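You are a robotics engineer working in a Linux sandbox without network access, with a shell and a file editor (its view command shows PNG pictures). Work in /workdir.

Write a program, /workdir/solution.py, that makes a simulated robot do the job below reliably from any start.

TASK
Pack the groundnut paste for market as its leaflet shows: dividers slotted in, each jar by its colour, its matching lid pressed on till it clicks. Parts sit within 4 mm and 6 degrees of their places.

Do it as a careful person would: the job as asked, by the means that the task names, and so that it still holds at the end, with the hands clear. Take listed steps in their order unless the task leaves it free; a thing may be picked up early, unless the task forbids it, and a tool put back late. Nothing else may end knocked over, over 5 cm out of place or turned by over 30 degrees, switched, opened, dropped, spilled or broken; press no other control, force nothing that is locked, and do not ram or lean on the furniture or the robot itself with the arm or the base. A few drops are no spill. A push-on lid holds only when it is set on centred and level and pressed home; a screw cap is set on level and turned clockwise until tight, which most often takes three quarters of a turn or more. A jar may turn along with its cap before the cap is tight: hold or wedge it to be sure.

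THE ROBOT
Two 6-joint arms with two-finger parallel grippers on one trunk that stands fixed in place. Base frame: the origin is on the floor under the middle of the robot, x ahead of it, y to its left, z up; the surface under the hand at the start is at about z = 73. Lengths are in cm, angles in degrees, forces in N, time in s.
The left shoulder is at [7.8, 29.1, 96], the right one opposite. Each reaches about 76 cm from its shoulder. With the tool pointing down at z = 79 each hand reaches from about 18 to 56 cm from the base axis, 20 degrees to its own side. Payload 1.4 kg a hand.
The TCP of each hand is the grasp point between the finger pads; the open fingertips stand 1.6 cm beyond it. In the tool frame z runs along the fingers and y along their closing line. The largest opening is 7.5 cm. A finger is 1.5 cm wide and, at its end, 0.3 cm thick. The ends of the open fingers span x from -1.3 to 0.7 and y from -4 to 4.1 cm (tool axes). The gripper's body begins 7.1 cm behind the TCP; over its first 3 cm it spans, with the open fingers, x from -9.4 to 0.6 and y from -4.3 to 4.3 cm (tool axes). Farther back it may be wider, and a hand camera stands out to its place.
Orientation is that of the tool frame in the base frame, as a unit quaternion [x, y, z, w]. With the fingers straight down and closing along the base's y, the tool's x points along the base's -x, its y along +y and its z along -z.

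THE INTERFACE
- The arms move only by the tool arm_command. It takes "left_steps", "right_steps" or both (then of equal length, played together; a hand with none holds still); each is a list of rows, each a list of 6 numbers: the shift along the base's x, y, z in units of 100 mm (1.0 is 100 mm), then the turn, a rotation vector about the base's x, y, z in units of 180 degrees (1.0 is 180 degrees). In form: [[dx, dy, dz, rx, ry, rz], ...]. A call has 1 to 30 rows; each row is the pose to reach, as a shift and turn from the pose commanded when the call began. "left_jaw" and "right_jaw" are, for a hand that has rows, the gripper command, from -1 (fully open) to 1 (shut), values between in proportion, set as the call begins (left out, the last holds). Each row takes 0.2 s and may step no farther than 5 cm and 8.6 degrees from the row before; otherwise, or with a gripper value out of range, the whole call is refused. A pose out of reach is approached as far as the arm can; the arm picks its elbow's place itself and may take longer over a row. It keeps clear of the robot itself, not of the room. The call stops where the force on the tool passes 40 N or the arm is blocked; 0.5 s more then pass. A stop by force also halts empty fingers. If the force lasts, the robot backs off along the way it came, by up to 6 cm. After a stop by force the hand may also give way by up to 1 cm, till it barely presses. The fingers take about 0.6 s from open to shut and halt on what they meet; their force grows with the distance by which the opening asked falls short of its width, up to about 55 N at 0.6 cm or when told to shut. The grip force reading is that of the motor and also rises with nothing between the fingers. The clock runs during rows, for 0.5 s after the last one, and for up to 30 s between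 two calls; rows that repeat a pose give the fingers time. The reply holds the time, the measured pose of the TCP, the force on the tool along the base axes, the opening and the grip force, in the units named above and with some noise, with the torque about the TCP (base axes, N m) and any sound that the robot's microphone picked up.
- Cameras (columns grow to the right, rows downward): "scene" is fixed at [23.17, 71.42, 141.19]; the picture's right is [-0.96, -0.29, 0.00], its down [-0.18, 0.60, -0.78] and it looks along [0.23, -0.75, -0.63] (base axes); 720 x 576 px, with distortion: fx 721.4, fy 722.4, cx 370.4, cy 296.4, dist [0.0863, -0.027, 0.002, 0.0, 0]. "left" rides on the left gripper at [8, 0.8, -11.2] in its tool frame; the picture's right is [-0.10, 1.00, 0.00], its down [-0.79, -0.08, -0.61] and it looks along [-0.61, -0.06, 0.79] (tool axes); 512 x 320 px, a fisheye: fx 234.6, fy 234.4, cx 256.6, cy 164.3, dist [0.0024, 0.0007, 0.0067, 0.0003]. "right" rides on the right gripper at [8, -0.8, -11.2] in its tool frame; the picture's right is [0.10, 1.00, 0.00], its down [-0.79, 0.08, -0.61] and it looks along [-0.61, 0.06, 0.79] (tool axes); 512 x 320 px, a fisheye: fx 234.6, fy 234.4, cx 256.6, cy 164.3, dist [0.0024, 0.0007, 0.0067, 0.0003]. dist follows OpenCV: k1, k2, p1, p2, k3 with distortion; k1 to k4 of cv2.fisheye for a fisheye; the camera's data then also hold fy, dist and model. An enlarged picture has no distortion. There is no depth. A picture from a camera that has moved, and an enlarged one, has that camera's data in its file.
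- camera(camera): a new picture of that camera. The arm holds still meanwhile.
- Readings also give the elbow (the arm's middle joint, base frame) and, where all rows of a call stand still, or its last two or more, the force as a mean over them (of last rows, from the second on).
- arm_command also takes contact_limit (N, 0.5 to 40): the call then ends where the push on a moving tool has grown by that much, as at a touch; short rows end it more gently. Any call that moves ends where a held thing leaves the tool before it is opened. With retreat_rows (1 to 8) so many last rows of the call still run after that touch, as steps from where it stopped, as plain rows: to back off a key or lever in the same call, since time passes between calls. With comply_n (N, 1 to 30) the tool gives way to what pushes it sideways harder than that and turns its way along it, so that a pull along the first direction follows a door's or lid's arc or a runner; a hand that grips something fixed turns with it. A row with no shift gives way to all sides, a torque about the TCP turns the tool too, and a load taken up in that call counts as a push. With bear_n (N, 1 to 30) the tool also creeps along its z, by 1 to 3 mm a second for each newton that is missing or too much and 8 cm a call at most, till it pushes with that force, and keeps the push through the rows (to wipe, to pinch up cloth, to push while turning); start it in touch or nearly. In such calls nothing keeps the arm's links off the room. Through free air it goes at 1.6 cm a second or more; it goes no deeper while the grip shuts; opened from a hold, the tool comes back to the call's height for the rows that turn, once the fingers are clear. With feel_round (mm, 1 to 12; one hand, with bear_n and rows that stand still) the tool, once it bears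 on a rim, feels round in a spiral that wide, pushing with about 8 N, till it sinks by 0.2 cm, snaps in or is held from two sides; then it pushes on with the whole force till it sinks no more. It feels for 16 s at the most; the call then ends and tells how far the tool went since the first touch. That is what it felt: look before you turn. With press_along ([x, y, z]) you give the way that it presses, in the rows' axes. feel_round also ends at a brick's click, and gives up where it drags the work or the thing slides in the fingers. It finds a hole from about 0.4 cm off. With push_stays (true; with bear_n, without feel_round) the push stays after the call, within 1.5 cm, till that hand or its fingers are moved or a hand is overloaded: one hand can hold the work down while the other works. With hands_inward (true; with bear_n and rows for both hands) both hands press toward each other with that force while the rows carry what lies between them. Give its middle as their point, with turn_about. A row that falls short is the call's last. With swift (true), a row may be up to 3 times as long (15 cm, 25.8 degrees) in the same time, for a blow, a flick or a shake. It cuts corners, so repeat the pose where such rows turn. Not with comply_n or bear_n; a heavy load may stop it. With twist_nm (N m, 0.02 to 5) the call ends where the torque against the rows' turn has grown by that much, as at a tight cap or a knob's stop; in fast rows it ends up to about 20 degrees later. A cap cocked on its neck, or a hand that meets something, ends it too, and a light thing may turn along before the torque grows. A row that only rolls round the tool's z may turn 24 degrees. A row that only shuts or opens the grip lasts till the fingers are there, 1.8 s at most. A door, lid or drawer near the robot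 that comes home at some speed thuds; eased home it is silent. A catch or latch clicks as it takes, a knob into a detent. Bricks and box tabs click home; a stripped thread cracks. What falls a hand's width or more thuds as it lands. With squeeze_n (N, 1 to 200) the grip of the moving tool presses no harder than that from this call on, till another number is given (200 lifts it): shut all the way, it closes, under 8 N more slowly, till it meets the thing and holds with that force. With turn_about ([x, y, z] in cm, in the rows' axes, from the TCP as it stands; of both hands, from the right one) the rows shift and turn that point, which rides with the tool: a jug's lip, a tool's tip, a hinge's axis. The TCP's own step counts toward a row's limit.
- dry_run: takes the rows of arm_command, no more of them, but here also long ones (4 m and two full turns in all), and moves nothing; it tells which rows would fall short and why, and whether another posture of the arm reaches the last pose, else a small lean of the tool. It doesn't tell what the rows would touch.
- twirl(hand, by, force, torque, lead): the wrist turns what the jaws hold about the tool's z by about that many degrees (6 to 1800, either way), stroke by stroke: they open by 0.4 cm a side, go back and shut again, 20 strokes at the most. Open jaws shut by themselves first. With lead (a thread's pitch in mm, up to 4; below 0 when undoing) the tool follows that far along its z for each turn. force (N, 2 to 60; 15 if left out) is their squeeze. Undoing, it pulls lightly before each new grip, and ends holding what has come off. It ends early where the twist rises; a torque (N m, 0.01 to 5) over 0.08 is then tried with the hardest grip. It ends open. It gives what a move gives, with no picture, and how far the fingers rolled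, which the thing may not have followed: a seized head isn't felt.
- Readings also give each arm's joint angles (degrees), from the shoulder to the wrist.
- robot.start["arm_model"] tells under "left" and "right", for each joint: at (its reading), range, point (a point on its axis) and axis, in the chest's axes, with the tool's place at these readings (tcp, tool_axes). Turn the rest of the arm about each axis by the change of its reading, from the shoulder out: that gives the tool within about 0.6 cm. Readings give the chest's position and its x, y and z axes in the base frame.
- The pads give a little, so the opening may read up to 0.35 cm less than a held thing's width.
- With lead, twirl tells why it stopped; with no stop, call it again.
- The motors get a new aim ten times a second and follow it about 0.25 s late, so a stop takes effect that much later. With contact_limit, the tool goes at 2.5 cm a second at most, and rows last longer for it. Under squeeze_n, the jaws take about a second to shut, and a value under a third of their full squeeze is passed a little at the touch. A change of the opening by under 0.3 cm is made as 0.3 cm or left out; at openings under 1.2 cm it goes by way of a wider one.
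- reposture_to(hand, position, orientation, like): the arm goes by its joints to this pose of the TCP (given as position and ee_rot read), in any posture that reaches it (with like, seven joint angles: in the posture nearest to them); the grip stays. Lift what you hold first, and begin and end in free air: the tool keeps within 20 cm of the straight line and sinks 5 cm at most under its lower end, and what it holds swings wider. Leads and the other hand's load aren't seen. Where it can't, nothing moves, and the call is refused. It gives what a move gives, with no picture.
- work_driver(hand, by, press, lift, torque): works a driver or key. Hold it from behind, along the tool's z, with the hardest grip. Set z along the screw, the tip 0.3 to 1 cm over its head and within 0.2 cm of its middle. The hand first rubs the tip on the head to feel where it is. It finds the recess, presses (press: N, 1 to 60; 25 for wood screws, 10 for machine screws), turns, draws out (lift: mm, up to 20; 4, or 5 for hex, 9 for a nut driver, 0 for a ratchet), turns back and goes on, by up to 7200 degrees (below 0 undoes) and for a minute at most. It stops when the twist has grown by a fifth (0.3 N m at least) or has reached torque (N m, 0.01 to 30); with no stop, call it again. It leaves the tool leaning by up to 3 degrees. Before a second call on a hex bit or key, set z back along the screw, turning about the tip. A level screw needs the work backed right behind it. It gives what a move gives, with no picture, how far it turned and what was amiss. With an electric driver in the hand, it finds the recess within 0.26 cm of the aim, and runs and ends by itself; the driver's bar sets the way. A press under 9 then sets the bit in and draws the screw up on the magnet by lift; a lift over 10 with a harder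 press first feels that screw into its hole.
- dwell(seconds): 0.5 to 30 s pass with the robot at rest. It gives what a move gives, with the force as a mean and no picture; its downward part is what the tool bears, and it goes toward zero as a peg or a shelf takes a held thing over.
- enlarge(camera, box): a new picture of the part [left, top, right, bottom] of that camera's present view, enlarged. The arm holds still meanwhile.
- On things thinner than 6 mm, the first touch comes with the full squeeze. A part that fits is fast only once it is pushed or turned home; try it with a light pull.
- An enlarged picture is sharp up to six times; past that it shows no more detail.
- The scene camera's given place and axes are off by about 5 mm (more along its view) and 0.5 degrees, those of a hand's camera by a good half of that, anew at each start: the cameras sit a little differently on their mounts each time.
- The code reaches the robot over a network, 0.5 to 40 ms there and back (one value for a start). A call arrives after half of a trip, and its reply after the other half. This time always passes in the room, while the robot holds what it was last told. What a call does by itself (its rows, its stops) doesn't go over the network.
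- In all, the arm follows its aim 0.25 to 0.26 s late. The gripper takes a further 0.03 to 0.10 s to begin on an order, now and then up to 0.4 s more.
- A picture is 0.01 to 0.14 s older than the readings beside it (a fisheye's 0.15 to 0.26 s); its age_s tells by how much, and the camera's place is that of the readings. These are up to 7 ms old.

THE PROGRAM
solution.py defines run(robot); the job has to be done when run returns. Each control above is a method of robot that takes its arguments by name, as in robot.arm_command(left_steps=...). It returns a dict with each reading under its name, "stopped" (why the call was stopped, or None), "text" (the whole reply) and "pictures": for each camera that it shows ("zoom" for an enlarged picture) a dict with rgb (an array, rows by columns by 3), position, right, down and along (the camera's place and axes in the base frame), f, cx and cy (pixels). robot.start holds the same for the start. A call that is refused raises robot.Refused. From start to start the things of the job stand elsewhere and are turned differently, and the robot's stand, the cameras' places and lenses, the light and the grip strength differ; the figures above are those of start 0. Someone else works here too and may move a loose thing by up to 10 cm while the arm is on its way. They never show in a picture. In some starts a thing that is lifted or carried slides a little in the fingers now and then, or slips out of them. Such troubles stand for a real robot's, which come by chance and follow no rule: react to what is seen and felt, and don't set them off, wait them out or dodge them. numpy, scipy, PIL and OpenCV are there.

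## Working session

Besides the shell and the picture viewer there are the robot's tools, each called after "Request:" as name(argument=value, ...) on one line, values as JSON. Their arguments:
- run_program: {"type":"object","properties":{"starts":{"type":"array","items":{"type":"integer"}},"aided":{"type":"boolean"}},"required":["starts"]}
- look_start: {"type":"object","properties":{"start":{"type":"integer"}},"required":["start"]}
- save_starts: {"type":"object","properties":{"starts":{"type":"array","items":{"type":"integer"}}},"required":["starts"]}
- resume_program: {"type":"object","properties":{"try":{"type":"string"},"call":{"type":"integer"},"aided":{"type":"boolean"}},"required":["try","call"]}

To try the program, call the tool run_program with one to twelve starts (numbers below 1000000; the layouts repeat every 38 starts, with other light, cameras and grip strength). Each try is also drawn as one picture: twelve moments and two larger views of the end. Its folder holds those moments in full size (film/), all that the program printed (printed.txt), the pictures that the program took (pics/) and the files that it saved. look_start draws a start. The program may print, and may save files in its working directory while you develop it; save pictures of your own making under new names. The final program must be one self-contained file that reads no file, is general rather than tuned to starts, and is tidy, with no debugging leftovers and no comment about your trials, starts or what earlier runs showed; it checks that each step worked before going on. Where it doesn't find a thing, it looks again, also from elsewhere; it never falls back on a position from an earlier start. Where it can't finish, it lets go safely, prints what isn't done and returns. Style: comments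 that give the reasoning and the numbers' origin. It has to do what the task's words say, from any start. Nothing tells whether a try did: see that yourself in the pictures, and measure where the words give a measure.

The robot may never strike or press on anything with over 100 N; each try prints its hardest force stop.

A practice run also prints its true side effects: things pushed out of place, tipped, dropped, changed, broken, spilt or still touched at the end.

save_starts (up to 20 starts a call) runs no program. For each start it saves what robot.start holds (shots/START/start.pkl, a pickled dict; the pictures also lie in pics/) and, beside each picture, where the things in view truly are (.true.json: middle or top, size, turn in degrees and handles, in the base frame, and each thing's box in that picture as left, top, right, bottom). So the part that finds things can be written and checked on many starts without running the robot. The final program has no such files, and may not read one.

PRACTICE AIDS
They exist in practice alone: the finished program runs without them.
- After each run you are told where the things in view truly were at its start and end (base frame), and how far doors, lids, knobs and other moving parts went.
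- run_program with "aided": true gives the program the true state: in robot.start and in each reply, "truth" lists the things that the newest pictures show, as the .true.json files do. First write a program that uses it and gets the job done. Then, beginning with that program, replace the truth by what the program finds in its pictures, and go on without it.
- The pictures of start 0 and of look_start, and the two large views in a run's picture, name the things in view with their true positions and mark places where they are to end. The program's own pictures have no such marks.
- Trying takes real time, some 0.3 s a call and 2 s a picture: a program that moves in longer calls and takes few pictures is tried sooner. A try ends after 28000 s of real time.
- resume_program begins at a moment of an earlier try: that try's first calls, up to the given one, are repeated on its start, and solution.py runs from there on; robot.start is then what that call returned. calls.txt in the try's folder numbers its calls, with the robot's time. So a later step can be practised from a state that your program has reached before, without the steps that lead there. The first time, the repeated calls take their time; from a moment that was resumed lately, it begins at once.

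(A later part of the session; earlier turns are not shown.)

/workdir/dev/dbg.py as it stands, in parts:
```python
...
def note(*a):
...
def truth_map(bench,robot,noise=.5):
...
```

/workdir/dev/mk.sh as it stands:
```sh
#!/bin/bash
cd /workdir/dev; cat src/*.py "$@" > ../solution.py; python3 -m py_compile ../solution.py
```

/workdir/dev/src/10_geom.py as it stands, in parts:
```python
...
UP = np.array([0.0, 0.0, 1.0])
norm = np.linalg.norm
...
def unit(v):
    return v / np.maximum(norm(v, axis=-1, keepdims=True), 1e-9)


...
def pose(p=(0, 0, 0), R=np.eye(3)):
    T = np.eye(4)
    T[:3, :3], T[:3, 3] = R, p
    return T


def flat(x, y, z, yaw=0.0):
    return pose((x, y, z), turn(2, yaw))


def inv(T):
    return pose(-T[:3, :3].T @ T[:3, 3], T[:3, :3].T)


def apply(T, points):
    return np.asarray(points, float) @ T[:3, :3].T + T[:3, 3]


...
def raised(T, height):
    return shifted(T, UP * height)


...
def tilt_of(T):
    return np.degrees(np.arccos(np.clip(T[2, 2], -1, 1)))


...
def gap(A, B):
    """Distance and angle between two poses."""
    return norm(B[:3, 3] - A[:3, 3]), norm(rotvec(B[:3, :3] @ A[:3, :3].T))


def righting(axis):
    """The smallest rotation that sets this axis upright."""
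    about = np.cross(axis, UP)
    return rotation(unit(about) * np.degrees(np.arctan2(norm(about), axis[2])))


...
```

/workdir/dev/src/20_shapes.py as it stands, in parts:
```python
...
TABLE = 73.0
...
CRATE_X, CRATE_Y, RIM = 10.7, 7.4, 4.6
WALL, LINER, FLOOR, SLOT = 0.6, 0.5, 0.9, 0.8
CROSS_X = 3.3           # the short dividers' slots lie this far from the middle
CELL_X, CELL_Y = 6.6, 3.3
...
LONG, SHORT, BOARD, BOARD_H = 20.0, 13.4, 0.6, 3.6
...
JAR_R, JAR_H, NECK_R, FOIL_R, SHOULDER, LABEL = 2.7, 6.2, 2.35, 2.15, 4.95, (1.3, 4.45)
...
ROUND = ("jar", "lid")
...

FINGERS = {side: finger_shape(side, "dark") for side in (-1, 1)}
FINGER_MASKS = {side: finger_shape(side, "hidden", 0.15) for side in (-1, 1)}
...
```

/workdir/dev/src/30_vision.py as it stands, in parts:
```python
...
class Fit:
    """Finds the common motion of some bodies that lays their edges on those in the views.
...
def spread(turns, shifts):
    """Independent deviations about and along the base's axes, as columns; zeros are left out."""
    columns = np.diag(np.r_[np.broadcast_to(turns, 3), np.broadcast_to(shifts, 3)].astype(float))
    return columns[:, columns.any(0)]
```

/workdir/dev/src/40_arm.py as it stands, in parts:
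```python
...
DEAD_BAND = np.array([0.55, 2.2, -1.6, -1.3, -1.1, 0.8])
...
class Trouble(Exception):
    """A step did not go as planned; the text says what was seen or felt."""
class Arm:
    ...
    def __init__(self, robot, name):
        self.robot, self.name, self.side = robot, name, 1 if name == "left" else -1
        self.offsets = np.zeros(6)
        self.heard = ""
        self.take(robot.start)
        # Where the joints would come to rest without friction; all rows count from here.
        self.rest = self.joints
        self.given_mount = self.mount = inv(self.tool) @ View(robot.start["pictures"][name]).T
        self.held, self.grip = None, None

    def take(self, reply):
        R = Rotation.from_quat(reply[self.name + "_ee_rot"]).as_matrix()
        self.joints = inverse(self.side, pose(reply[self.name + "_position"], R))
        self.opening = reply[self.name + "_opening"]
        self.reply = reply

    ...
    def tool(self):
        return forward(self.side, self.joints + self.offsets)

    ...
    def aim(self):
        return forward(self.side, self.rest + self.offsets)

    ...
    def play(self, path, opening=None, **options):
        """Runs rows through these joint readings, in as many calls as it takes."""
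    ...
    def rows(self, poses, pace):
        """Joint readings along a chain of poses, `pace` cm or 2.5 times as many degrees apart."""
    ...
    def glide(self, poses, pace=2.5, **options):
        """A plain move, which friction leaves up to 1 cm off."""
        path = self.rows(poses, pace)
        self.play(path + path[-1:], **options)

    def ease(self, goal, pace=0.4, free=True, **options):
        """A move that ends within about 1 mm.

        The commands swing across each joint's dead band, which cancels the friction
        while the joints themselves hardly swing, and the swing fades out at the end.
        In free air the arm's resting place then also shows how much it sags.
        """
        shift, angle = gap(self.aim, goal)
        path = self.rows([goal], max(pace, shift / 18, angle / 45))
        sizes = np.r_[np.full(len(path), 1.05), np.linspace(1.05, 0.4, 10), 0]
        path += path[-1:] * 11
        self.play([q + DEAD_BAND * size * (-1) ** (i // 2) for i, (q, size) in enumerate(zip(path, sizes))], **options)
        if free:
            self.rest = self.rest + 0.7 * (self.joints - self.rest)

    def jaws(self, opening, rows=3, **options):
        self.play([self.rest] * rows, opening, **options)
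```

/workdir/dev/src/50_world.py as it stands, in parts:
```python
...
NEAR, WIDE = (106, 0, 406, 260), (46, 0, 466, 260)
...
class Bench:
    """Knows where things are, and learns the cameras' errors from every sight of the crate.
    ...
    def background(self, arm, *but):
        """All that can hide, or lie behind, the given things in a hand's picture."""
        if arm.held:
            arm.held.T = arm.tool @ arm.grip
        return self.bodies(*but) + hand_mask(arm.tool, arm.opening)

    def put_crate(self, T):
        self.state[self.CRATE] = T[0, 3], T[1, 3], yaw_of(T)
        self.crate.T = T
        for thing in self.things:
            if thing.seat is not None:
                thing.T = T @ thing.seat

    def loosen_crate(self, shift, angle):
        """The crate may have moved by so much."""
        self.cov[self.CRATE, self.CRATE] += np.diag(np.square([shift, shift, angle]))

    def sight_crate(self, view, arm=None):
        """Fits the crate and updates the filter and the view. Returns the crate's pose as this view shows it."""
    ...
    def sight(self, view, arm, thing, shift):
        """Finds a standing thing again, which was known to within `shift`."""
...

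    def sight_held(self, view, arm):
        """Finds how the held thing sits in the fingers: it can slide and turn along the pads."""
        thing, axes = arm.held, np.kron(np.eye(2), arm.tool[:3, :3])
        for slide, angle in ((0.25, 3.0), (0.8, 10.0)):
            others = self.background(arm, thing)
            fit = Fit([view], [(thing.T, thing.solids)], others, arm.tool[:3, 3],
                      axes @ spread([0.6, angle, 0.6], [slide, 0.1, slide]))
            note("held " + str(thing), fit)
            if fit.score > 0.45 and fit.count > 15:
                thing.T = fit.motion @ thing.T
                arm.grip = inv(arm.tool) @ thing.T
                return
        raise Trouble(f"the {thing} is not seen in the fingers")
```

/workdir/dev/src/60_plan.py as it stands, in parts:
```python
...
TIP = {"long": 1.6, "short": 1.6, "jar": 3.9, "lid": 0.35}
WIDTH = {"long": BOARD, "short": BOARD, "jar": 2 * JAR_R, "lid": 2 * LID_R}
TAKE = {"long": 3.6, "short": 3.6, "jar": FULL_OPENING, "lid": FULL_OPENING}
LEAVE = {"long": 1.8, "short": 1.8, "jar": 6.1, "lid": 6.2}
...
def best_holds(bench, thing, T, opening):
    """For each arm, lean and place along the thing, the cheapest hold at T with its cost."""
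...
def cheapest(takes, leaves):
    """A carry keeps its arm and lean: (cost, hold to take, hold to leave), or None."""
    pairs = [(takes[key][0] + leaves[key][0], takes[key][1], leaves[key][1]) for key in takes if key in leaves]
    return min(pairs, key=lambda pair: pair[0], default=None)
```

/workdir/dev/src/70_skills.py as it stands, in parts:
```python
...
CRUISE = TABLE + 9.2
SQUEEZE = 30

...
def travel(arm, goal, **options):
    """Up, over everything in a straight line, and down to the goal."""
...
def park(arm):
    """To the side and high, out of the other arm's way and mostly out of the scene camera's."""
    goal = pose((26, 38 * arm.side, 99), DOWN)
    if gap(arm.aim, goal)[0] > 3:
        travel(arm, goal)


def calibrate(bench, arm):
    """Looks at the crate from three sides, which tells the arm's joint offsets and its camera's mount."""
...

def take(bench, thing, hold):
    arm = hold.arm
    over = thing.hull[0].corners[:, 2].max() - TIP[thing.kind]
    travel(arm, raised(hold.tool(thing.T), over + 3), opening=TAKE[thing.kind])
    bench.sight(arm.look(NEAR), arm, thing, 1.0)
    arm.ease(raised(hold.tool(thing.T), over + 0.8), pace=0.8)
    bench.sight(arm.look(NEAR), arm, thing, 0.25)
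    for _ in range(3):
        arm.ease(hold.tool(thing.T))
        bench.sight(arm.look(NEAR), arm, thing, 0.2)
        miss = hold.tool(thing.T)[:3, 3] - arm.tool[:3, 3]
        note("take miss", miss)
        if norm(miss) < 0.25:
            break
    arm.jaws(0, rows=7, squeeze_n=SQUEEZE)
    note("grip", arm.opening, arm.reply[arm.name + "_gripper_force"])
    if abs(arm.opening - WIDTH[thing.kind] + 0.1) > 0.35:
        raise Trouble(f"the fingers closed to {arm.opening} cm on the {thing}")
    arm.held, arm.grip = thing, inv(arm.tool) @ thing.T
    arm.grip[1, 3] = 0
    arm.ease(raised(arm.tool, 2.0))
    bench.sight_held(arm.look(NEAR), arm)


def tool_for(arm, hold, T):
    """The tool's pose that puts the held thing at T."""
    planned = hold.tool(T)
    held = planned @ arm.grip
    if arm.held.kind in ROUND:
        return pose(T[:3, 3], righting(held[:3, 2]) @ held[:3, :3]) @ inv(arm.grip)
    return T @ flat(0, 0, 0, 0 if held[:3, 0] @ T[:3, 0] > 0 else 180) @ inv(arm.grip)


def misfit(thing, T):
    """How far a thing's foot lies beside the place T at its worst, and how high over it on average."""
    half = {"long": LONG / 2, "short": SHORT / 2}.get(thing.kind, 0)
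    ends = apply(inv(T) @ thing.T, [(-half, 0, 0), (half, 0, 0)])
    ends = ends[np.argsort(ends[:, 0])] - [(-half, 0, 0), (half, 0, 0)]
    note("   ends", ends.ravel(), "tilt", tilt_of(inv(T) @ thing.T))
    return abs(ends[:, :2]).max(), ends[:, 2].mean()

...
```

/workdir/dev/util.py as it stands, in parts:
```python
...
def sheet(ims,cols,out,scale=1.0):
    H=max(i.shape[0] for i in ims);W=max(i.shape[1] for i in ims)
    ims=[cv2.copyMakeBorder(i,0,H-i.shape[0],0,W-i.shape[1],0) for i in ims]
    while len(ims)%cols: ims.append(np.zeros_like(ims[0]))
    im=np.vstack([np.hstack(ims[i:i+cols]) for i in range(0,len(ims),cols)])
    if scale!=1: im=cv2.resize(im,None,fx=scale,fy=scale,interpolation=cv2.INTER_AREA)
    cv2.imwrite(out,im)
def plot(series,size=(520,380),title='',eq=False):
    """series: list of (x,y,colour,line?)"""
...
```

Request:
run_program(starts=[3,5], aided=true)

```text
start 3: the program ran to its end; ended at 393 s after 173 calls; force stops 0; side effects: none; picture: runs/016_start3/film.png
truly, at the start (base frame, cm): market crate middle [48.6, 1.6, 75.3], turned -93.0 degrees; long divider middle [31.2, 0.1, 75.6], turned -58.0 degrees; short divider middle [24.1, -4.2, 75.6], turned -58.0 degrees; short divider middle [27.7, -2.0, 75.6], turned -58.0 degrees; smooth paste jar middle [62.5, 20.9, 76.1], turned 156.0 degrees; smooth paste jar middle [44.5, 26.9, 76.1], turned -85.0 degrees; smooth paste jar middle [30.3, 20.0, 76.1], turned -36.0 degrees; crunchy paste jar middle [53.5, 26.9, 76.1], turned -110.0 degrees; crunchy paste jar middle [48.4, 18.4, 76.1], turned 114.0 degrees; crunchy paste jar middle [36.6, 28.5, 76.1], turned -174.0 degrees; jar lid middle [55.2, -29.3, 73.8], turned 49.0 degrees; jar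 lid middle [44.3, -14.3, 73.8], turned 5.0 degrees; jar lid middle [32.5, -27.5, 73.8], turned -172.0 degrees; jar lid middle [53.1, -16.4, 73.8], turned 11.0 degrees; jar lid middle [45.0, -26.7, 73.8], turned -15.0 degrees; jar lid middle [31.6, -15.8, 73.8], turned 16.0 degrees
truly, at the end (base frame, cm): market crate middle [48.6, 1.6, 75.3], turned -93.0 degrees; long divider middle [31.2, 0.1, 75.6], turned -58.0 degrees; short divider middle [24.1, -4.2, 75.6], turned -58.0 degrees; short divider middle [27.7, -2.0, 75.6], turned -58.0 degrees; smooth paste jar middle [62.5, 20.9, 76.1], turned 156.0 degrees; smooth paste jar middle [44.5, 26.9, 76.1], turned -85.0 degrees; smooth paste jar middle [30.3, 20.0, 76.1], turned -36.0 degrees; crunchy paste jar middle [53.5, 26.9, 76.1], turned -110.0 degrees; crunchy paste jar middle [48.4, 18.4, 76.1], turned 114.0 degrees; crunchy paste jar middle [36.6, 28.5, 76.1], turned -174.0 degrees; jar lid middle [55.2, -29.3, 73.8], turned 49.0 degrees; jar lid middle [44.3, -14.3, 73.8], turned 5.0 degrees; jar lid middle [32.5, -27.5, 73.8], turned -172.0 degrees; jar lid middle [53.1, -16.4, 73.8], turned 11.0 degrees; jar lid middle [45.0, -26.7, 73.8], turned -15.0 degrees; jar lid middle [31.6, -15.8, 73.8], turned 16.0 degrees
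mode 0
[[0.19 0.15 0.14 0.13 0.2  0.09]
 [0.04 0.03 0.03 0.03 0.03 0.02]
 [0.42 0.47 0.46 0.53 0.63 0.64]
 [0.07 0.1  0.1  0.04 0.08 0.06]]
mode 1
[[0.23 0.11 0.07 0.06 0.07 0.1 ]
 [0.04 0.03 0.02 0.04 0.03 0.03]
 [0.41 0.5  0.5  0.52 0.57 0.59]
 [0.1  0.07 0.05 0.07 0.06 0.06]]
sink dq [ 0.    0.96  0.19 -0.08  0.02 -0.  ] [0.05 0.37 0.27 0.15 0.08 0.05] 1.1170926218494996 dev [-0.05  0.01 -0.09  0.01] [0.07 0.04 0.13 0.06]

start 5: the program ran to its end; ended at 395 s after 173 calls; force stops 0; side effects: none; picture: runs/016_start5/film.png
truly, at the start (base frame, cm): market crate middle [51.5, 11.5, 75.3], turned -90.0 degrees; long divider middle [39.1, 12.9, 75.6], turned -102.0 degrees; short divider middle [30.9, 14.7, 75.6], turned -102.0 degrees; short divider middle [35.0, 13.8, 75.6], turned -102.0 degrees; smooth paste jar middle [64.4, 24.3, 76.1], turned -116.0 degrees; smooth paste jar middle [49.5, 36.9, 76.1], turned -85.0 degrees; smooth paste jar middle [38.6, 27.5, 76.1], turned -88.0 degrees; crunchy paste jar middle [58.6, 34.0, 76.1], turned -145.0 degrees; crunchy paste jar middle [47.4, 28.5, 76.1], turned -72.0 degrees; crunchy paste jar middle [37.5, 35.5, 76.1], turned -109.0 degrees; jar lid middle [62.8, -13.7, 73.8], turned -1.0 degrees; jar lid middle [51.5, -8.3, 73.8], turned -63.0 degrees; jar lid middle [36.0, -16.7, 73.8], turned -104.0 degrees; jar lid middle [62.9, -5.5, 73.8], turned -85.0 degrees; jar lid middle [49.3, -19.4, 73.8], turned 155.0 degrees; jar lid middle [34.8, -5.3, 73.8], turned 40.0 degrees
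truly, at the end (base frame, cm): market crate middle [51.5, 11.5, 75.3], turned -90.0 degrees; long divider middle [39.1, 12.9, 75.6], turned -102.0 degrees; short divider middle [30.9, 14.7, 75.6], turned -102.0 degrees; short divider middle [35.0, 13.8, 75.6], turned -102.0 degrees; smooth paste jar middle [64.4, 24.3, 76.1], turned -116.0 degrees; smooth paste jar middle [49.5, 36.9, 76.1], turned -85.0 degrees; smooth paste jar middle [38.6, 27.5, 76.1], turned -88.0 degrees; crunchy paste jar middle [58.6, 34.0, 76.1], turned -145.0 degrees; crunchy paste jar middle [47.4, 28.5, 76.1], turned -72.0 degrees; crunchy paste jar middle [37.5, 35.5, 76.1], turned -109.0 degrees; jar lid middle [62.8, -13.7, 73.8], turned -1.0 degrees; jar lid middle [51.5, -8.3, 73.8], turned -63.0 degrees; jar lid middle [36.0, -16.7, 73.8], turned -104.0 degrees; jar lid middle [62.9, -5.5, 73.8], turned -85.0 degrees; jar lid middle [49.3, -19.4, 73.8], turned 155.0 degrees; jar lid middle [34.8, -5.3, 73.8], turned 40.0 degrees
mode 0
[[0.14 0.19 0.1  0.21 0.11 0.19]
 [0.13 0.07 0.05 0.05 0.04 0.05]
 [0.47 0.29 0.47 0.84 1.3  1.8 ]
 [0.09 0.1  0.12 0.12 0.1  0.11]]
mode 1
[[0.12 0.21 0.26 0.2  0.18 0.22]
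 [0.13 0.07 0.04 0.06 0.06 0.03]
 [0.36 0.43 0.99 1.37 1.69 2.09]
 [0.13 0.07 0.13 0.09 0.14 0.17]]
sink dq [-0.02  1.45 -1.    0.4   0.01  0.01] [0.04 0.37 1.04 0.69 0.08 0.07] 1.1156148761698361 dev [ 0.2  -0.02  0.48 -0.01] [0.48 0.03 0.5  0.07]
```

```bash
cd /workdir/dev; cat > p.py <<'EOF'
from util import *
import glob
ims=[]
for m in (0,1):
  for j,n in ((2,'b vs dc'),(3,'c'),(4,'sw'),(5,'roll')):
    S=[]
    for f,c in zip(sorted(glob.glob('../runs/016*/log.pkl')),((255,0,0),(0,0,255))):
        R=[r for l in pickle.load(open(f,'rb')) if l[0]==m for r in l[2]]
        S.append(([r[0][max(j,3)] for r in R],[r[1][j] for r in R],c,0))
    ims.append(plot(S,(400,300),f'mode {m} {n}'))
sheet(ims,4,'v/a.png')
EOF
python3 p.py
```

```text
(no output)
```

View /workdir/dev/v/a.png

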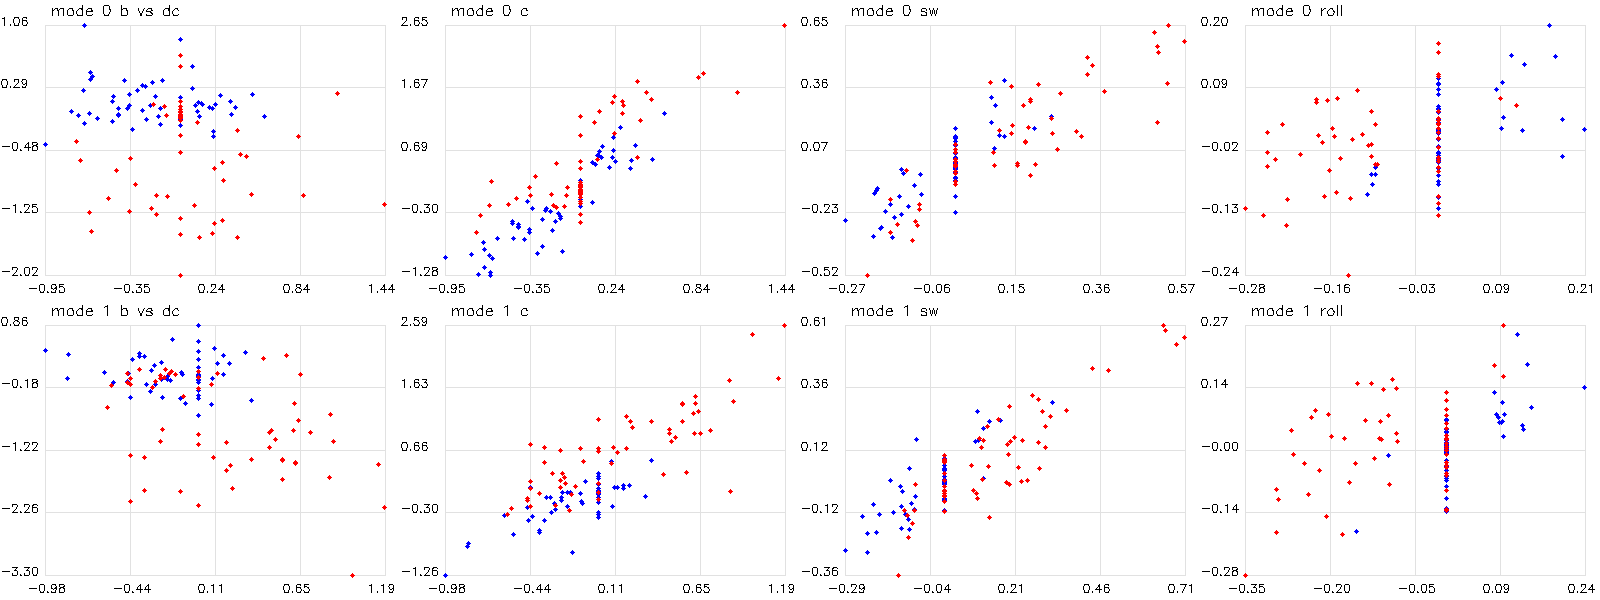

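```bash
cd /workdir/dev; python3 - <<'EOF'
s=open('src/40_arm.py').read()
a=s.index('    def ease(');b=s.index('    def jaws(')
s=s[:a]+'''    def ease(self, goal, pace=0.4, fade=18, free=True, **options):
        """A move that ends within about 1.5 mm sideways and 3 mm in height.

        The commands swing across each joint's dead band, which cancels the friction
        while the joints themselves swing far less, and the swing fades out at the end.
        In free air the arm's resting place then also shows how much it sags.
        """
        shift, angle = gap(self.aim, goal)
        path = self.rows([goal], max(pace, shift / 26, angle / 65))
        moving, fading = [(q, 1.0) for q in path], [(path[-1], size) for size in np.linspace(1.0, 0.3, fade)]
        for part in [moving + fading] if len(path) + fade < 30 else [moving, fading]:
            self.play([q + DEAD_BAND * size * (-1) ** (i // 2) for i, (q, size) in enumerate(part)] + path[-1:], **options)
        if free:
            # A running mean, as the scatter of one move is as large as the sag.
            gain = self.unsure / (self.unsure + 1)
            self.rest, self.unsure = self.rest + gain * (self.joints - self.rest), gain + 0.05

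'''+s[b:]
s=s.replace('''        self.rest = self.joints
        self.given''','''        self.rest, self.unsure = self.joints, 20.0
        self.given''')
s=s.replace('''                self.rest = self.joints
                raise''','''                self.rest, self.unsure = self.joints, 20.0
                raise''')
s=s.replace('''        self.play(path + path[-1:], **options)
''','''        self.play(path + path[-1:], **options)
        self.unsure += 0.7
''')
open('src/40_arm.py','w').write(s)

s=open('src/50_world.py').read()
a=s.index('    def sight_held(')
s=s[:a]+'''    def sight_held(self, view, arm, pushed=False):
        """Finds how the held thing sits in the fingers.

        It can slide along the pads, and a push turns it about the pinch; the pads
        keep it from leaning toward either of them.
        """
        thing, others = arm.held, self.background(arm, arm.held)
        across = arm.tool[:3, 1]
        axes = np.kron(np.eye(2), np.c_[np.cross(across, thing.T[:3, 2]), across, thing.T[:3, 2]])
        for slide, angle in ((0.05, 5.0) if pushed else (0.2, 0.5), (0.8, 8.0)):
            fit = Fit([view], [(thing.T, thing.solids)], others, apply(arm.tool, PINCH),
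                      axes @ spread([0, angle, 0 if thing.kind in ROUND else 0.2], [slide, 0.06, slide]))
            note("held " + str(thing), fit)
            if fit.score > 0.45 and fit.count > 8:
                thing.T = fit.motion @ thing.T
                arm.grip = inv(arm.tool) @ thing.T
                return
        raise Trouble(f"the {thing} is not seen in the fingers")
'''
open('src/50_world.py','w').write(s)
s=open('src/20_shapes.py').read()
s=s.replace('FINGERS = {','PINCH = (0.0, 0.0, 0.8)     # where the pads meet what they hold\nFINGERS = {')
open('src/20_shapes.py','w').write(s)

s=open('src/70_skills.py').read()
a=s.index('def take(');
s=s[:a]+'''def take(bench, thing, hold):
    arm = hold.arm
    over = thing.hull[0].corners[:, 2].max() - TIP[thing.kind]
    travel(arm, raised(hold.tool(thing.T), over + 3), opening=TAKE[thing.kind])
    bench.sight(arm.look(NEAR), arm, thing, 1.0)
    arm.ease(raised(hold.tool(thing.T), over + 0.8), pace=0.8, fade=12)
    bench.sight(arm.look(NEAR), arm, thing, 0.25)
    for _ in range(3):
        arm.ease(hold.tool(thing.T))
        bench.sight(arm.look(NEAR), arm, thing, 0.2)
        miss = hold.tool(thing.T)[:3, 3] - arm.tool[:3, 3]
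        note("take miss", miss, arm.joints, arm.rest, arm.reply[arm.name + "_wrist_force"])
        if norm(miss) < 0.3:
            break
    arm.jaws(0, rows=7, squeeze_n=SQUEEZE[thing.kind])
    note("grip", arm.opening, arm.reply[arm.name + "_gripper_force"])
    if abs(arm.opening - WIDTH[thing.kind] + 0.1) > 0.35:
        raise Trouble(f"the fingers closed to {arm.opening} cm on the {thing}")
    # The pads centre the thing between them and set it square to themselves.
    grip = inv(arm.tool) @ thing.T
    up = unit(grip[:3, 2] * [1, 0, 1])
    across = np.array([0.0, 1.0 if grip[1, 1] > 0 else -1.0, 0.0])
    arm.held, arm.grip = thing, pose(grip[:3, 3] * [1, 0, 1], np.c_[np.cross(across, up), across, up])
    arm.unsure += 1
    arm.ease(raised(arm.tool, 2.0), fade=8)
    bench.sight_held(arm.look(NEAR), arm)


def tool_for(arm, hold, T):
    """The tool's pose that puts the held thing at T."""
    planned = hold.tool(T)
    held = planned @ arm.grip
    if arm.held.kind in ROUND:
        return pose(T[:3, 3], righting(held[:3, 2]) @ held[:3, :3]) @ inv(arm.grip)
    return T @ flat(0, 0, 0, 0 if held[:3, 0] @ T[:3, 0] > 0 else 180) @ inv(arm.grip)


def misfit(thing, T):
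    """How far a thing's foot lies beside the place T, and how high over it, each at its worst end."""
    half = {"long": LONG / 2, "short": SHORT / 2}.get(thing.kind, 0)
    ends = apply(inv(T) @ thing.T, [(-half, 0, 0), (half, 0, 0)])
    ends = ends[np.argsort(ends[:, 0])] - [(-half, 0, 0), (half, 0, 0)]
    note("   ends", ends.ravel(), "tilt", round(tilt_of(inv(T) @ thing.T), 1))
    return abs(ends[:, :2]).max(), ends[:, 2].max()


def insert(bench, hold, seat):
    """Lowers the held divider or jar into its place in the crate."""
    arm, thing = hold.arm, hold.arm.held

    def look(pushed=False):
        view = arm.look(NEAR)
        crate = bench.sight_crate(view, arm)
        bench.sight_held(view, arm, pushed)
        return crate @ seat

    def lower(place, height, free=True, **options):
        arm.ease(tool_for(arm, hold, raised(place, height)), free=free, **options)
        if not free:
            bench.loosen_crate(0.2, 0.7)
        place = look(not free)
        note("lower", height, arm.tool[:3, 3] - arm.aim[:3, 3], arm.reply[arm.name + "_wrist_force"])
        return (place, *misfit(thing, place))

    travel(arm, tool_for(arm, hold, raised(bench.crate.T @ seat, CRUISE - TABLE - FLOOR)))
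    place, _, _ = lower(look(), 7.0 if thing.kind == "jar" else 5.0, pace=0.8)
    for attempt in range(8):
        place, beside, height = lower(place, RIM - FLOOR + 0.7)
        place, beside, height = lower(place, RIM - FLOOR - 1.0, pace=0.1, fade=8, free=False)
        if height < RIM - FLOOR - 0.5:
            break
    else:
        raise Trouble(f"the {thing} does not enter its place")
    place, beside, height = lower(place, 0.2 if thing.kind == "jar" else -0.1, fade=8, free=False)
    arm.jaws(LEAVE[thing.kind])
    arm.held, thing.seat = None, seat
    bench.put_crate(bench.crate.T)
    arm.ease(raised(arm.tool, 3.5), pace=0.6, fade=6, free=False)
    view = arm.look(NEAR)
    crate = bench.sight_crate(view, arm)
    bench.sight(view, arm, thing, 0.2)
    misfit(thing, crate @ seat)
    thing.seat = inv(crate) @ thing.T


def cap(bench, hold, jar):
    """Sets the held lid on a packed jar and presses it home."""
    arm, lid = hold.arm, hold.arm.held

    def look(pushed=False):
        view = arm.look(NEAR)
        crate = bench.sight_crate(view, arm)
        jar.T = crate @ jar.seat
        if not pushed:
            bench.sight(view, arm, jar, 0.15)
            jar.seat = inv(crate) @ jar.T
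        bench.sight_held(view, arm, pushed)
        return flat(*apply(jar.T, JAR_H * UP))

    def lower(place, height, free=True, **options):
        arm.ease(tool_for(arm, hold, raised(place, height)), free=free, **options)
        place = look(not free)
        note("lower", height, arm.tool[:3, 3] - arm.aim[:3, 3], arm.reply[arm.name + "_wrist_force"])
        return (place, *misfit(lid, place))

    travel(arm, tool_for(arm, hold, raised(jar.T, JAR_H + 2.5)))
    place, _, _ = lower(look(), 1.5)
    place, _, _ = lower(place, 0.7)
    for height in (-0.7, -1.4, -2.2, -3.0, -4.0):
        _, beside, got = lower(place, height, pace=0.1, fade=6, free=False)
        if "click" in arm.reply["text"]:
            break
    arm.ease(raised(arm.tool, 0.0), fade=4, free=False)
    arm.jaws(LEAVE["lid"])
    arm.held = None
    arm.ease(raised(arm.tool, 3), pace=0.6, fade=6, free=False)
    view = arm.look(NEAR)
    crate = bench.sight_crate(view, arm)
    bench.sight(view, arm, lid, 0.3)
    misfit(lid, place)
    lid.seat = inv(crate) @ lid.T
'''
s=s.replace("SQUEEZE = 30",'SQUEEZE = {"long": 200, "short": 200, "jar": 35, "lid": 35}')
open('src/70_skills.py','w').write(s)
EOF
cat > e7.py <<'EOF'
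def carry(bench,thing,seat,jar=None):
    plan=cheapest(best_holds(bench,thing,thing.T,TAKE[thing.kind]),best_holds(bench,thing,bench.crate.T@seat,LEAVE[thing.kind]))
    if not plan: print('NO PLAN',thing);return
    c,a,b=plan;print('PLAN',thing,round(c,2),a.arm.name,a.tilt,a.along,round(a.heading),round(b.heading),a.arm.reply['clock'])
    for o in bench.arms:
        if o is not a.arm: park(o)
    take(bench,thing,a)
    if jar: cap(bench,b,jar)
    else: insert(bench,b,seat)
def run(robot):
    bench=Bench(robot)
    for a in bench.arms: park(a)
    truth_map(bench,robot)
    for a in bench.arms[::-1]: calibrate(bench,a);park(a)
    T=bench.things
    carry(bench,[t for t in T if t.kind=='long'][0],flat(0,0,FLOOR))
    for t,s in zip([t for t in T if t.kind=='short'],(-1,1)): carry(bench,t,flat(s*CROSS_X,0,FLOOR,90))
    J=[t for t in T if t.kind=='jar' and t.colour=='red']
    for t,s in zip(J,(1,0,-1)): carry(bench,t,flat(s*CELL_X,CELL_Y,FLOOR))
    for t,j in zip([t for t in T if t.kind=='lid' and t.colour=='red'],J):
        if j.seat is not None: carry(bench,t,raised(j.seat,5),j)
    for a in bench.arms: park(a)
EOF
./mk.sh dbg.py e7.py
```

```text
(no output)
```

Request:
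run_program(starts=[3,6], aided=true)

```text
start 3: the program crashed; ended at 94 s after 37 calls; force stops 0; side effects: pc long is still touched; picture: runs/017_start3/film.png
truly, at the start (base frame, cm): market crate middle [48.6, 1.6, 75.3], turned -93.0 degrees; long divider middle [31.2, 0.1, 75.6], turned -58.0 degrees; short divider middle [24.1, -4.2, 75.6], turned -58.0 degrees; short divider middle [27.7, -2.0, 75.6], turned -58.0 degrees; smooth paste jar middle [62.5, 20.9, 76.1], turned 156.0 degrees; smooth paste jar middle [44.5, 26.9, 76.1], turned -85.0 degrees; smooth paste jar middle [30.3, 20.0, 76.1], turned -36.0 degrees; crunchy paste jar middle [53.5, 26.9, 76.1], turned -110.0 degrees; crunchy paste jar middle [48.4, 18.4, 76.1], turned 114.0 degrees; crunchy paste jar middle [36.6, 28.5, 76.1], turned -174.0 degrees; jar lid middle [55.2, -29.3, 73.8], turned 49.0 degrees; jar lid middle [44.3, -14.3, 73.8], turned 5.0 degrees; jar lid middle [32.5, -27.5, 73.8], turned -172.0 degrees; jar lid middle [53.1, -16.4, 73.8], turned 11.0 degrees; jar lid middle [45.0, -26.7, 73.8], turned -15.0 degrees; jar lid middle [31.6, -15.8, 73.8], turned 16.0 degrees
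truly, at the end (base frame, cm): market crate middle [48.6, 1.6, 75.3], turned -93.0 degrees; long divider middle [48.0, 1.7, 80.7], turned -95.0 degrees; short divider middle [24.0, -4.3, 75.6], turned -58.0 degrees; short divider middle [27.6, -2.1, 75.6], turned -58.0 degrees; smooth paste jar middle [62.5, 20.9, 76.1], turned 156.0 degrees; smooth paste jar middle [44.5, 26.9, 76.1], turned -85.0 degrees; smooth paste jar middle [30.3, 20.0, 76.1], turned -36.0 degrees; crunchy paste jar middle [53.5, 26.9, 76.1], turned -110.0 degrees; crunchy paste jar middle [48.4, 18.4, 76.1], turned 114.0 degrees; crunchy paste jar middle [36.6, 28.5, 76.1], turned -174.0 degrees; jar lid middle [55.2, -29.3, 73.8], turned 49.0 degrees; jar lid middle [44.3, -14.3, 73.8], turned 5.0 degrees; jar lid middle [32.5, -27.5, 73.8], turned -172.0 degrees; jar lid middle [53.1, -16.4, 73.8], turned 11.0 degrees; jar lid middle [45.0, -26.7, 73.8], turned -15.0 degrees; jar lid middle [31.6, -15.8, 73.8], turned 16.0 degrees
[0.32 0.52 0.86 0.51 0.25 0.72 0.33 0.45 0.8  0.46 0.21 0.75] [ 48.5    2.28 -92.  ]
    [8] crate score 0.75 n 595 z 1.2 [-0.34 -0.21  0.06  0.09 -0.06  0.05]
  calibrated left [ 0.86  0.55 -0.39  1.52  0.52 -2.03] [0.3  0.42 0.73 0.42 0.2  0.65 0.27 0.45 0.8  0.46 0.2  0.7 ] [ 48.53   2.25 -92.18]
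PLAN long divider 0.88 left 12 0.0 -58 -92 65.0
    [9] long divider score 0.86 n 134 z 0.7 [-0.16  0.09  0.44 -0.45 -0.09  0.03]
    [10] long divider score 0.93 n 125 z 1.2 [-0.17  0.12  0.29 -0.09  0.16  0.09]
    [11] long divider score 0.93 n 118 z 0.5 [ 0.02 -0.13 -0.03  0.01  0.03  0.05]
  take miss [ 0.1   0.13 -0.02] [-51.1   36.81 104.17  25.48  -2.13  -4.79] [-50.99  36.78 104.37  25.24  -2.04  -4.97] [-0.2, 0.3, -1.3]
  grip 0.53 53.1
    [12] held long divider score 0.61 n 38 z 0.8 [-0.13 -0.08 -0.09 -0.01  0.06 -0.04]
    [13] crate score 0.74 n 499 z 5.8 [ 0.11  0.89 -1.24 -0.6   0.29  0.01]
    [14] crate score 0.71 n 493 z 1.9 [ 0.13  0.65 -1.27 -0.63  0.3   0.04]
    [15] held long divider score 0.49 n 42 z 0.7 [-0.13  0.   -0.08 -0.02  0.   -0.08]
    [16] crate score 0.75 n 516 z 5.0 [-0.34 -0.1   1.03  0.5  -0.45 -0.01]
    [17] crate score 0.76 n 519 z 1.1 [-0.33 -0.06  1.05  0.51 -0.45 -0.01]
    [18] held long divider score 0.41 n 32 z 0.5 [-0.12  0.01 -0.08 -0.01 -0.02 -0.04]
    [19] held long divider score 0.45 n 34 z 0.5 [-2.75  0.17  0.02 -0.02 -0.06  0.1 ]
Traceback (most recent call last):
  File "solution.py", line 1164, in run
    carry(bench,[t for t in T if t.kind=='long'][0],flat(0,0,FLOOR))
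    ~~~~~^^^^^^^^^^^^^^^^^^^^^^^^^^^^^^^^^^^^^^^^^^^^^^^^^^^^^^^^^^^
  File "solution.py", line 1157, in carry
    else: insert(bench,b,seat)
          ~~~~~~^^^^^^^^^^^^^^
  File "solution.py", line 1045, in insert
    place, _, _ = lower(look(), 7.0 if thing.kind == "jar" else 5.0, pace=0.8)
                  ~~~~~^^^^^^^^^^^^^^^^^^^^^^^^^^^^^^^^^^^^^^^^^^^^^^^^^^^^^^^
  File "solution.py", line 1040, in lower
    place = look(not free)
  File "solution.py", line 1033, in look
    bench.sight_held(view, arm, pushed)
    ~~~~~~~~~~~~~~~~^^^^^^^^^^^^^^^^^^^
  File "solution.py", line 835, in sight_held
    raise Trouble(f"the {thing} is not seen in the fingers")
<run_path>.Trouble: the long divider is not seen in the fingers

start 6: the program crashed; ended at 130 s after 50 calls; force stops 0; side effects: pc long is still touched; picture: runs/017_start6/film.png
truly, at the start (base frame, cm): market crate middle [39.7, 12.0, 75.3], turned -87.0 degrees; long divider middle [26.0, 10.4, 75.6], turned -80.0 degrees; short divider middle [17.7, 9.0, 75.6], turned -80.0 degrees; short divider middle [21.8, 9.7, 75.6], turned -80.0 degrees; smooth paste jar middle [55.0, 14.1, 76.1], turned 172.0 degrees; smooth paste jar middle [40.6, 35.7, 76.1], turned -85.0 degrees; smooth paste jar middle [26.2, 25.5, 76.1], turned -31.0 degrees; crunchy paste jar middle [54.4, 24.5, 76.1], turned 58.0 degrees; crunchy paste jar middle [40.6, 27.8, 76.1], turned -83.0 degrees; crunchy paste jar middle [26.7, 34.5, 76.1], turned -77.0 degrees; jar lid middle [52.2, -14.8, 73.8], turned -61.0 degrees; jar lid middle [36.3, -3.9, 73.8], turned -91.0 degrees; jar lid middle [32.0, -14.1, 73.8], turned 92.0 degrees; jar lid middle [55.5, -4.7, 73.8], turned -154.0 degrees; jar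 lid middle [40.1, -11.4, 73.8], turned -6.0 degrees; jar lid middle [26.1, -5.9, 73.8], turned -85.0 degrees
truly, at the end (base frame, cm): market crate middle [39.7, 12.0, 75.3], turned -87.0 degrees; long divider middle [39.9, 12.7, 79.1], turned -87.0 degrees; short divider middle [17.6, 8.9, 75.6], turned -80.0 degrees; short divider middle [21.7, 9.5, 75.6], turned -80.0 degrees; smooth paste jar middle [55.0, 14.1, 76.1], turned 172.0 degrees; smooth paste jar middle [40.6, 35.7, 76.1], turned -85.0 degrees; smooth paste jar middle [26.2, 25.5, 76.1], turned -31.0 degrees; crunchy paste jar middle [54.4, 24.5, 76.1], turned 58.0 degrees; crunchy paste jar middle [40.6, 27.8, 76.1], turned -83.0 degrees; crunchy paste jar middle [26.7, 34.5, 76.1], turned -77.0 degrees; jar lid middle [52.2, -14.8, 73.8], turned -61.0 degrees; jar lid middle [36.3, -3.9, 73.8], turned -91.0 degrees; jar lid middle [32.0, -14.1, 73.8], turned 92.0 degrees; jar lid middle [55.5, -4.7, 73.8], turned -154.0 degrees; jar lid middle [40.1, -11.4, 73.8], turned -6.0 degrees; jar lid middle [26.1, -5.9, 73.8], turned -85.0 degrees
 score 0.79 n 463 z 1.0 [-0.12 -0.19  0.17 -0.04 -0.03 -0.09]
    [24] held long divider score 0.62 n 37 z 0.2 [ 0.99  0.04  0.03 -0.   -0.   -0.  ]
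  lower 2.6999999999999997 [0.08 0.18 0.48] [-6.2, -6.4, -1.8]
     ends [-0.29  0.3   3.51 -0.3   0.16  2.95] tilt 1.6
    [25] crate score 0.80 n 488 z 1.0 [-0.17  0.02  0.11 -0.1   0.03 -0.06]
    [26] held long divider score 0.63 n 35 z 0.6 [ 0.02  0.    0.04  0.01 -0.08 -0.06]
  lower 4.3999999999999995 [0.05 0.05 0.08] [-5.4, -7.2, -2.0]
     ends [0.09 0.23 4.48 0.09 0.18 4.39] tilt 0.4
    [27] crate score 0.79 n 449 z 0.7 [-0.14 -0.08 -0.01 -0.01  0.02 -0.06]
    [28] held long divider score 0.65 n 48 z 1.8 [ 8.07  0.34  0.15  0.03 -0.   -0.01]
  lower 2.6999999999999997 [0.18 0.43 0.8 ] [-1.9, -2.5, -0.2]
     ends [-0.77  0.21  5.09 -1.02  0.25  1.97] tilt 9.0
Traceback (most recent call last):
  File "solution.py", line 1164, in run
    carry(bench,[t for t in T if t.kind=='long'][0],flat(0,0,FLOOR))
    ~~~~~^^^^^^^^^^^^^^^^^^^^^^^^^^^^^^^^^^^^^^^^^^^^^^^^^^^^^^^^^^^
  File "solution.py", line 1157, in carry
    else: insert(bench,b,seat)
          ~~~~~~^^^^^^^^^^^^^^
  File "solution.py", line 1047, in insert
    place, beside, height = lower(place, RIM - FLOOR + 0.7)
                            ~~~~~^^^^^^^^^^^^^^^^^^^^^^^^^^
  File "solution.py", line 1037, in lower
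    arm.ease(tool_for(arm, hold, raised(place, height)), free=free, **options)
    ~~~~~~~~^^^^^^^^^^^^^^^^^^^^^^^^^^^^^^^^^^^^^^^^^^^^^^^^^^^^^^^^^^^^^^^^^^
  File "solution.py", line 697, in ease
    self.play([q + DEAD_BAND * size * (-1) ** (i // 2) for i, (q, size) in enumerate(part)] + path[-1:], **options)
    ~~~~~~~~~^^^^^^^^^^^^^^^^^^^^^^^^^^^^^^^^^^^^^^^^^^^^^^^^^^^^^^^^^^^^^^^^^^^^^^^^^^^^^^^^^^^^^^^^^^^^^^^^^^^^^^
  File "solution.py", line 1125, in _p
    try:_play(self,path,opening,**o)
        ~~~~~^^^^^^^^^^^^^^^^^^^^^^^
  File "solution.py", line 662, in play
    self.take(self.robot.arm_command(**options))
              ~~~~~~~~~~~~~~~~~~~~~~^^^^^^^^^^^
Refused: row 3 steps farther than a row can; nothing moved
```

```bash
cd /workdir/runs; grep -v '^    \[\|calibrated' 017_start3/printed.txt | cut -c1-190 | paste -sd' ' | sed 's/ lower/\n lower/g; s/PLAN/\nPLAN/g; s/take miss/\n take miss/g; s/  */ /g' | head -90
```

```text
['the crate', 'long divider', 'short divider', 'short divider', 'yellow jar', 'yellow jar', 'yellow jar', 'red jar', 'red jar', 'red jar', 'yellow lid', 'yellow lid', 'yellow lid', 'red lid' 
PLAN long divider 0.88 left 12 0.0 -58 -92 65.0 
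 lower(look(), 7.0 if thing.kind == "jar" else 5.0, pace=0.8) ~~~~~^^^^^^^^^^^^^^^^^^^^^^^^^^^^^^^^^^^^^^^^^^^^^^^^^^^^^^^ File "solution.py", line 1040, in
 lower place = look(not free) File "solution.py", line 1033, in look bench.sight_held(view, arm, pushed) ~~~~~~~~~~~~~~~~^^^^^^^^^^^^^^^^^^^ File "solution.py", line 835, in sight_held raise Trouble(f"the {thing} is not seen in the fingers") <run_path>.Trouble: the long divider is not seen in the fingers
```

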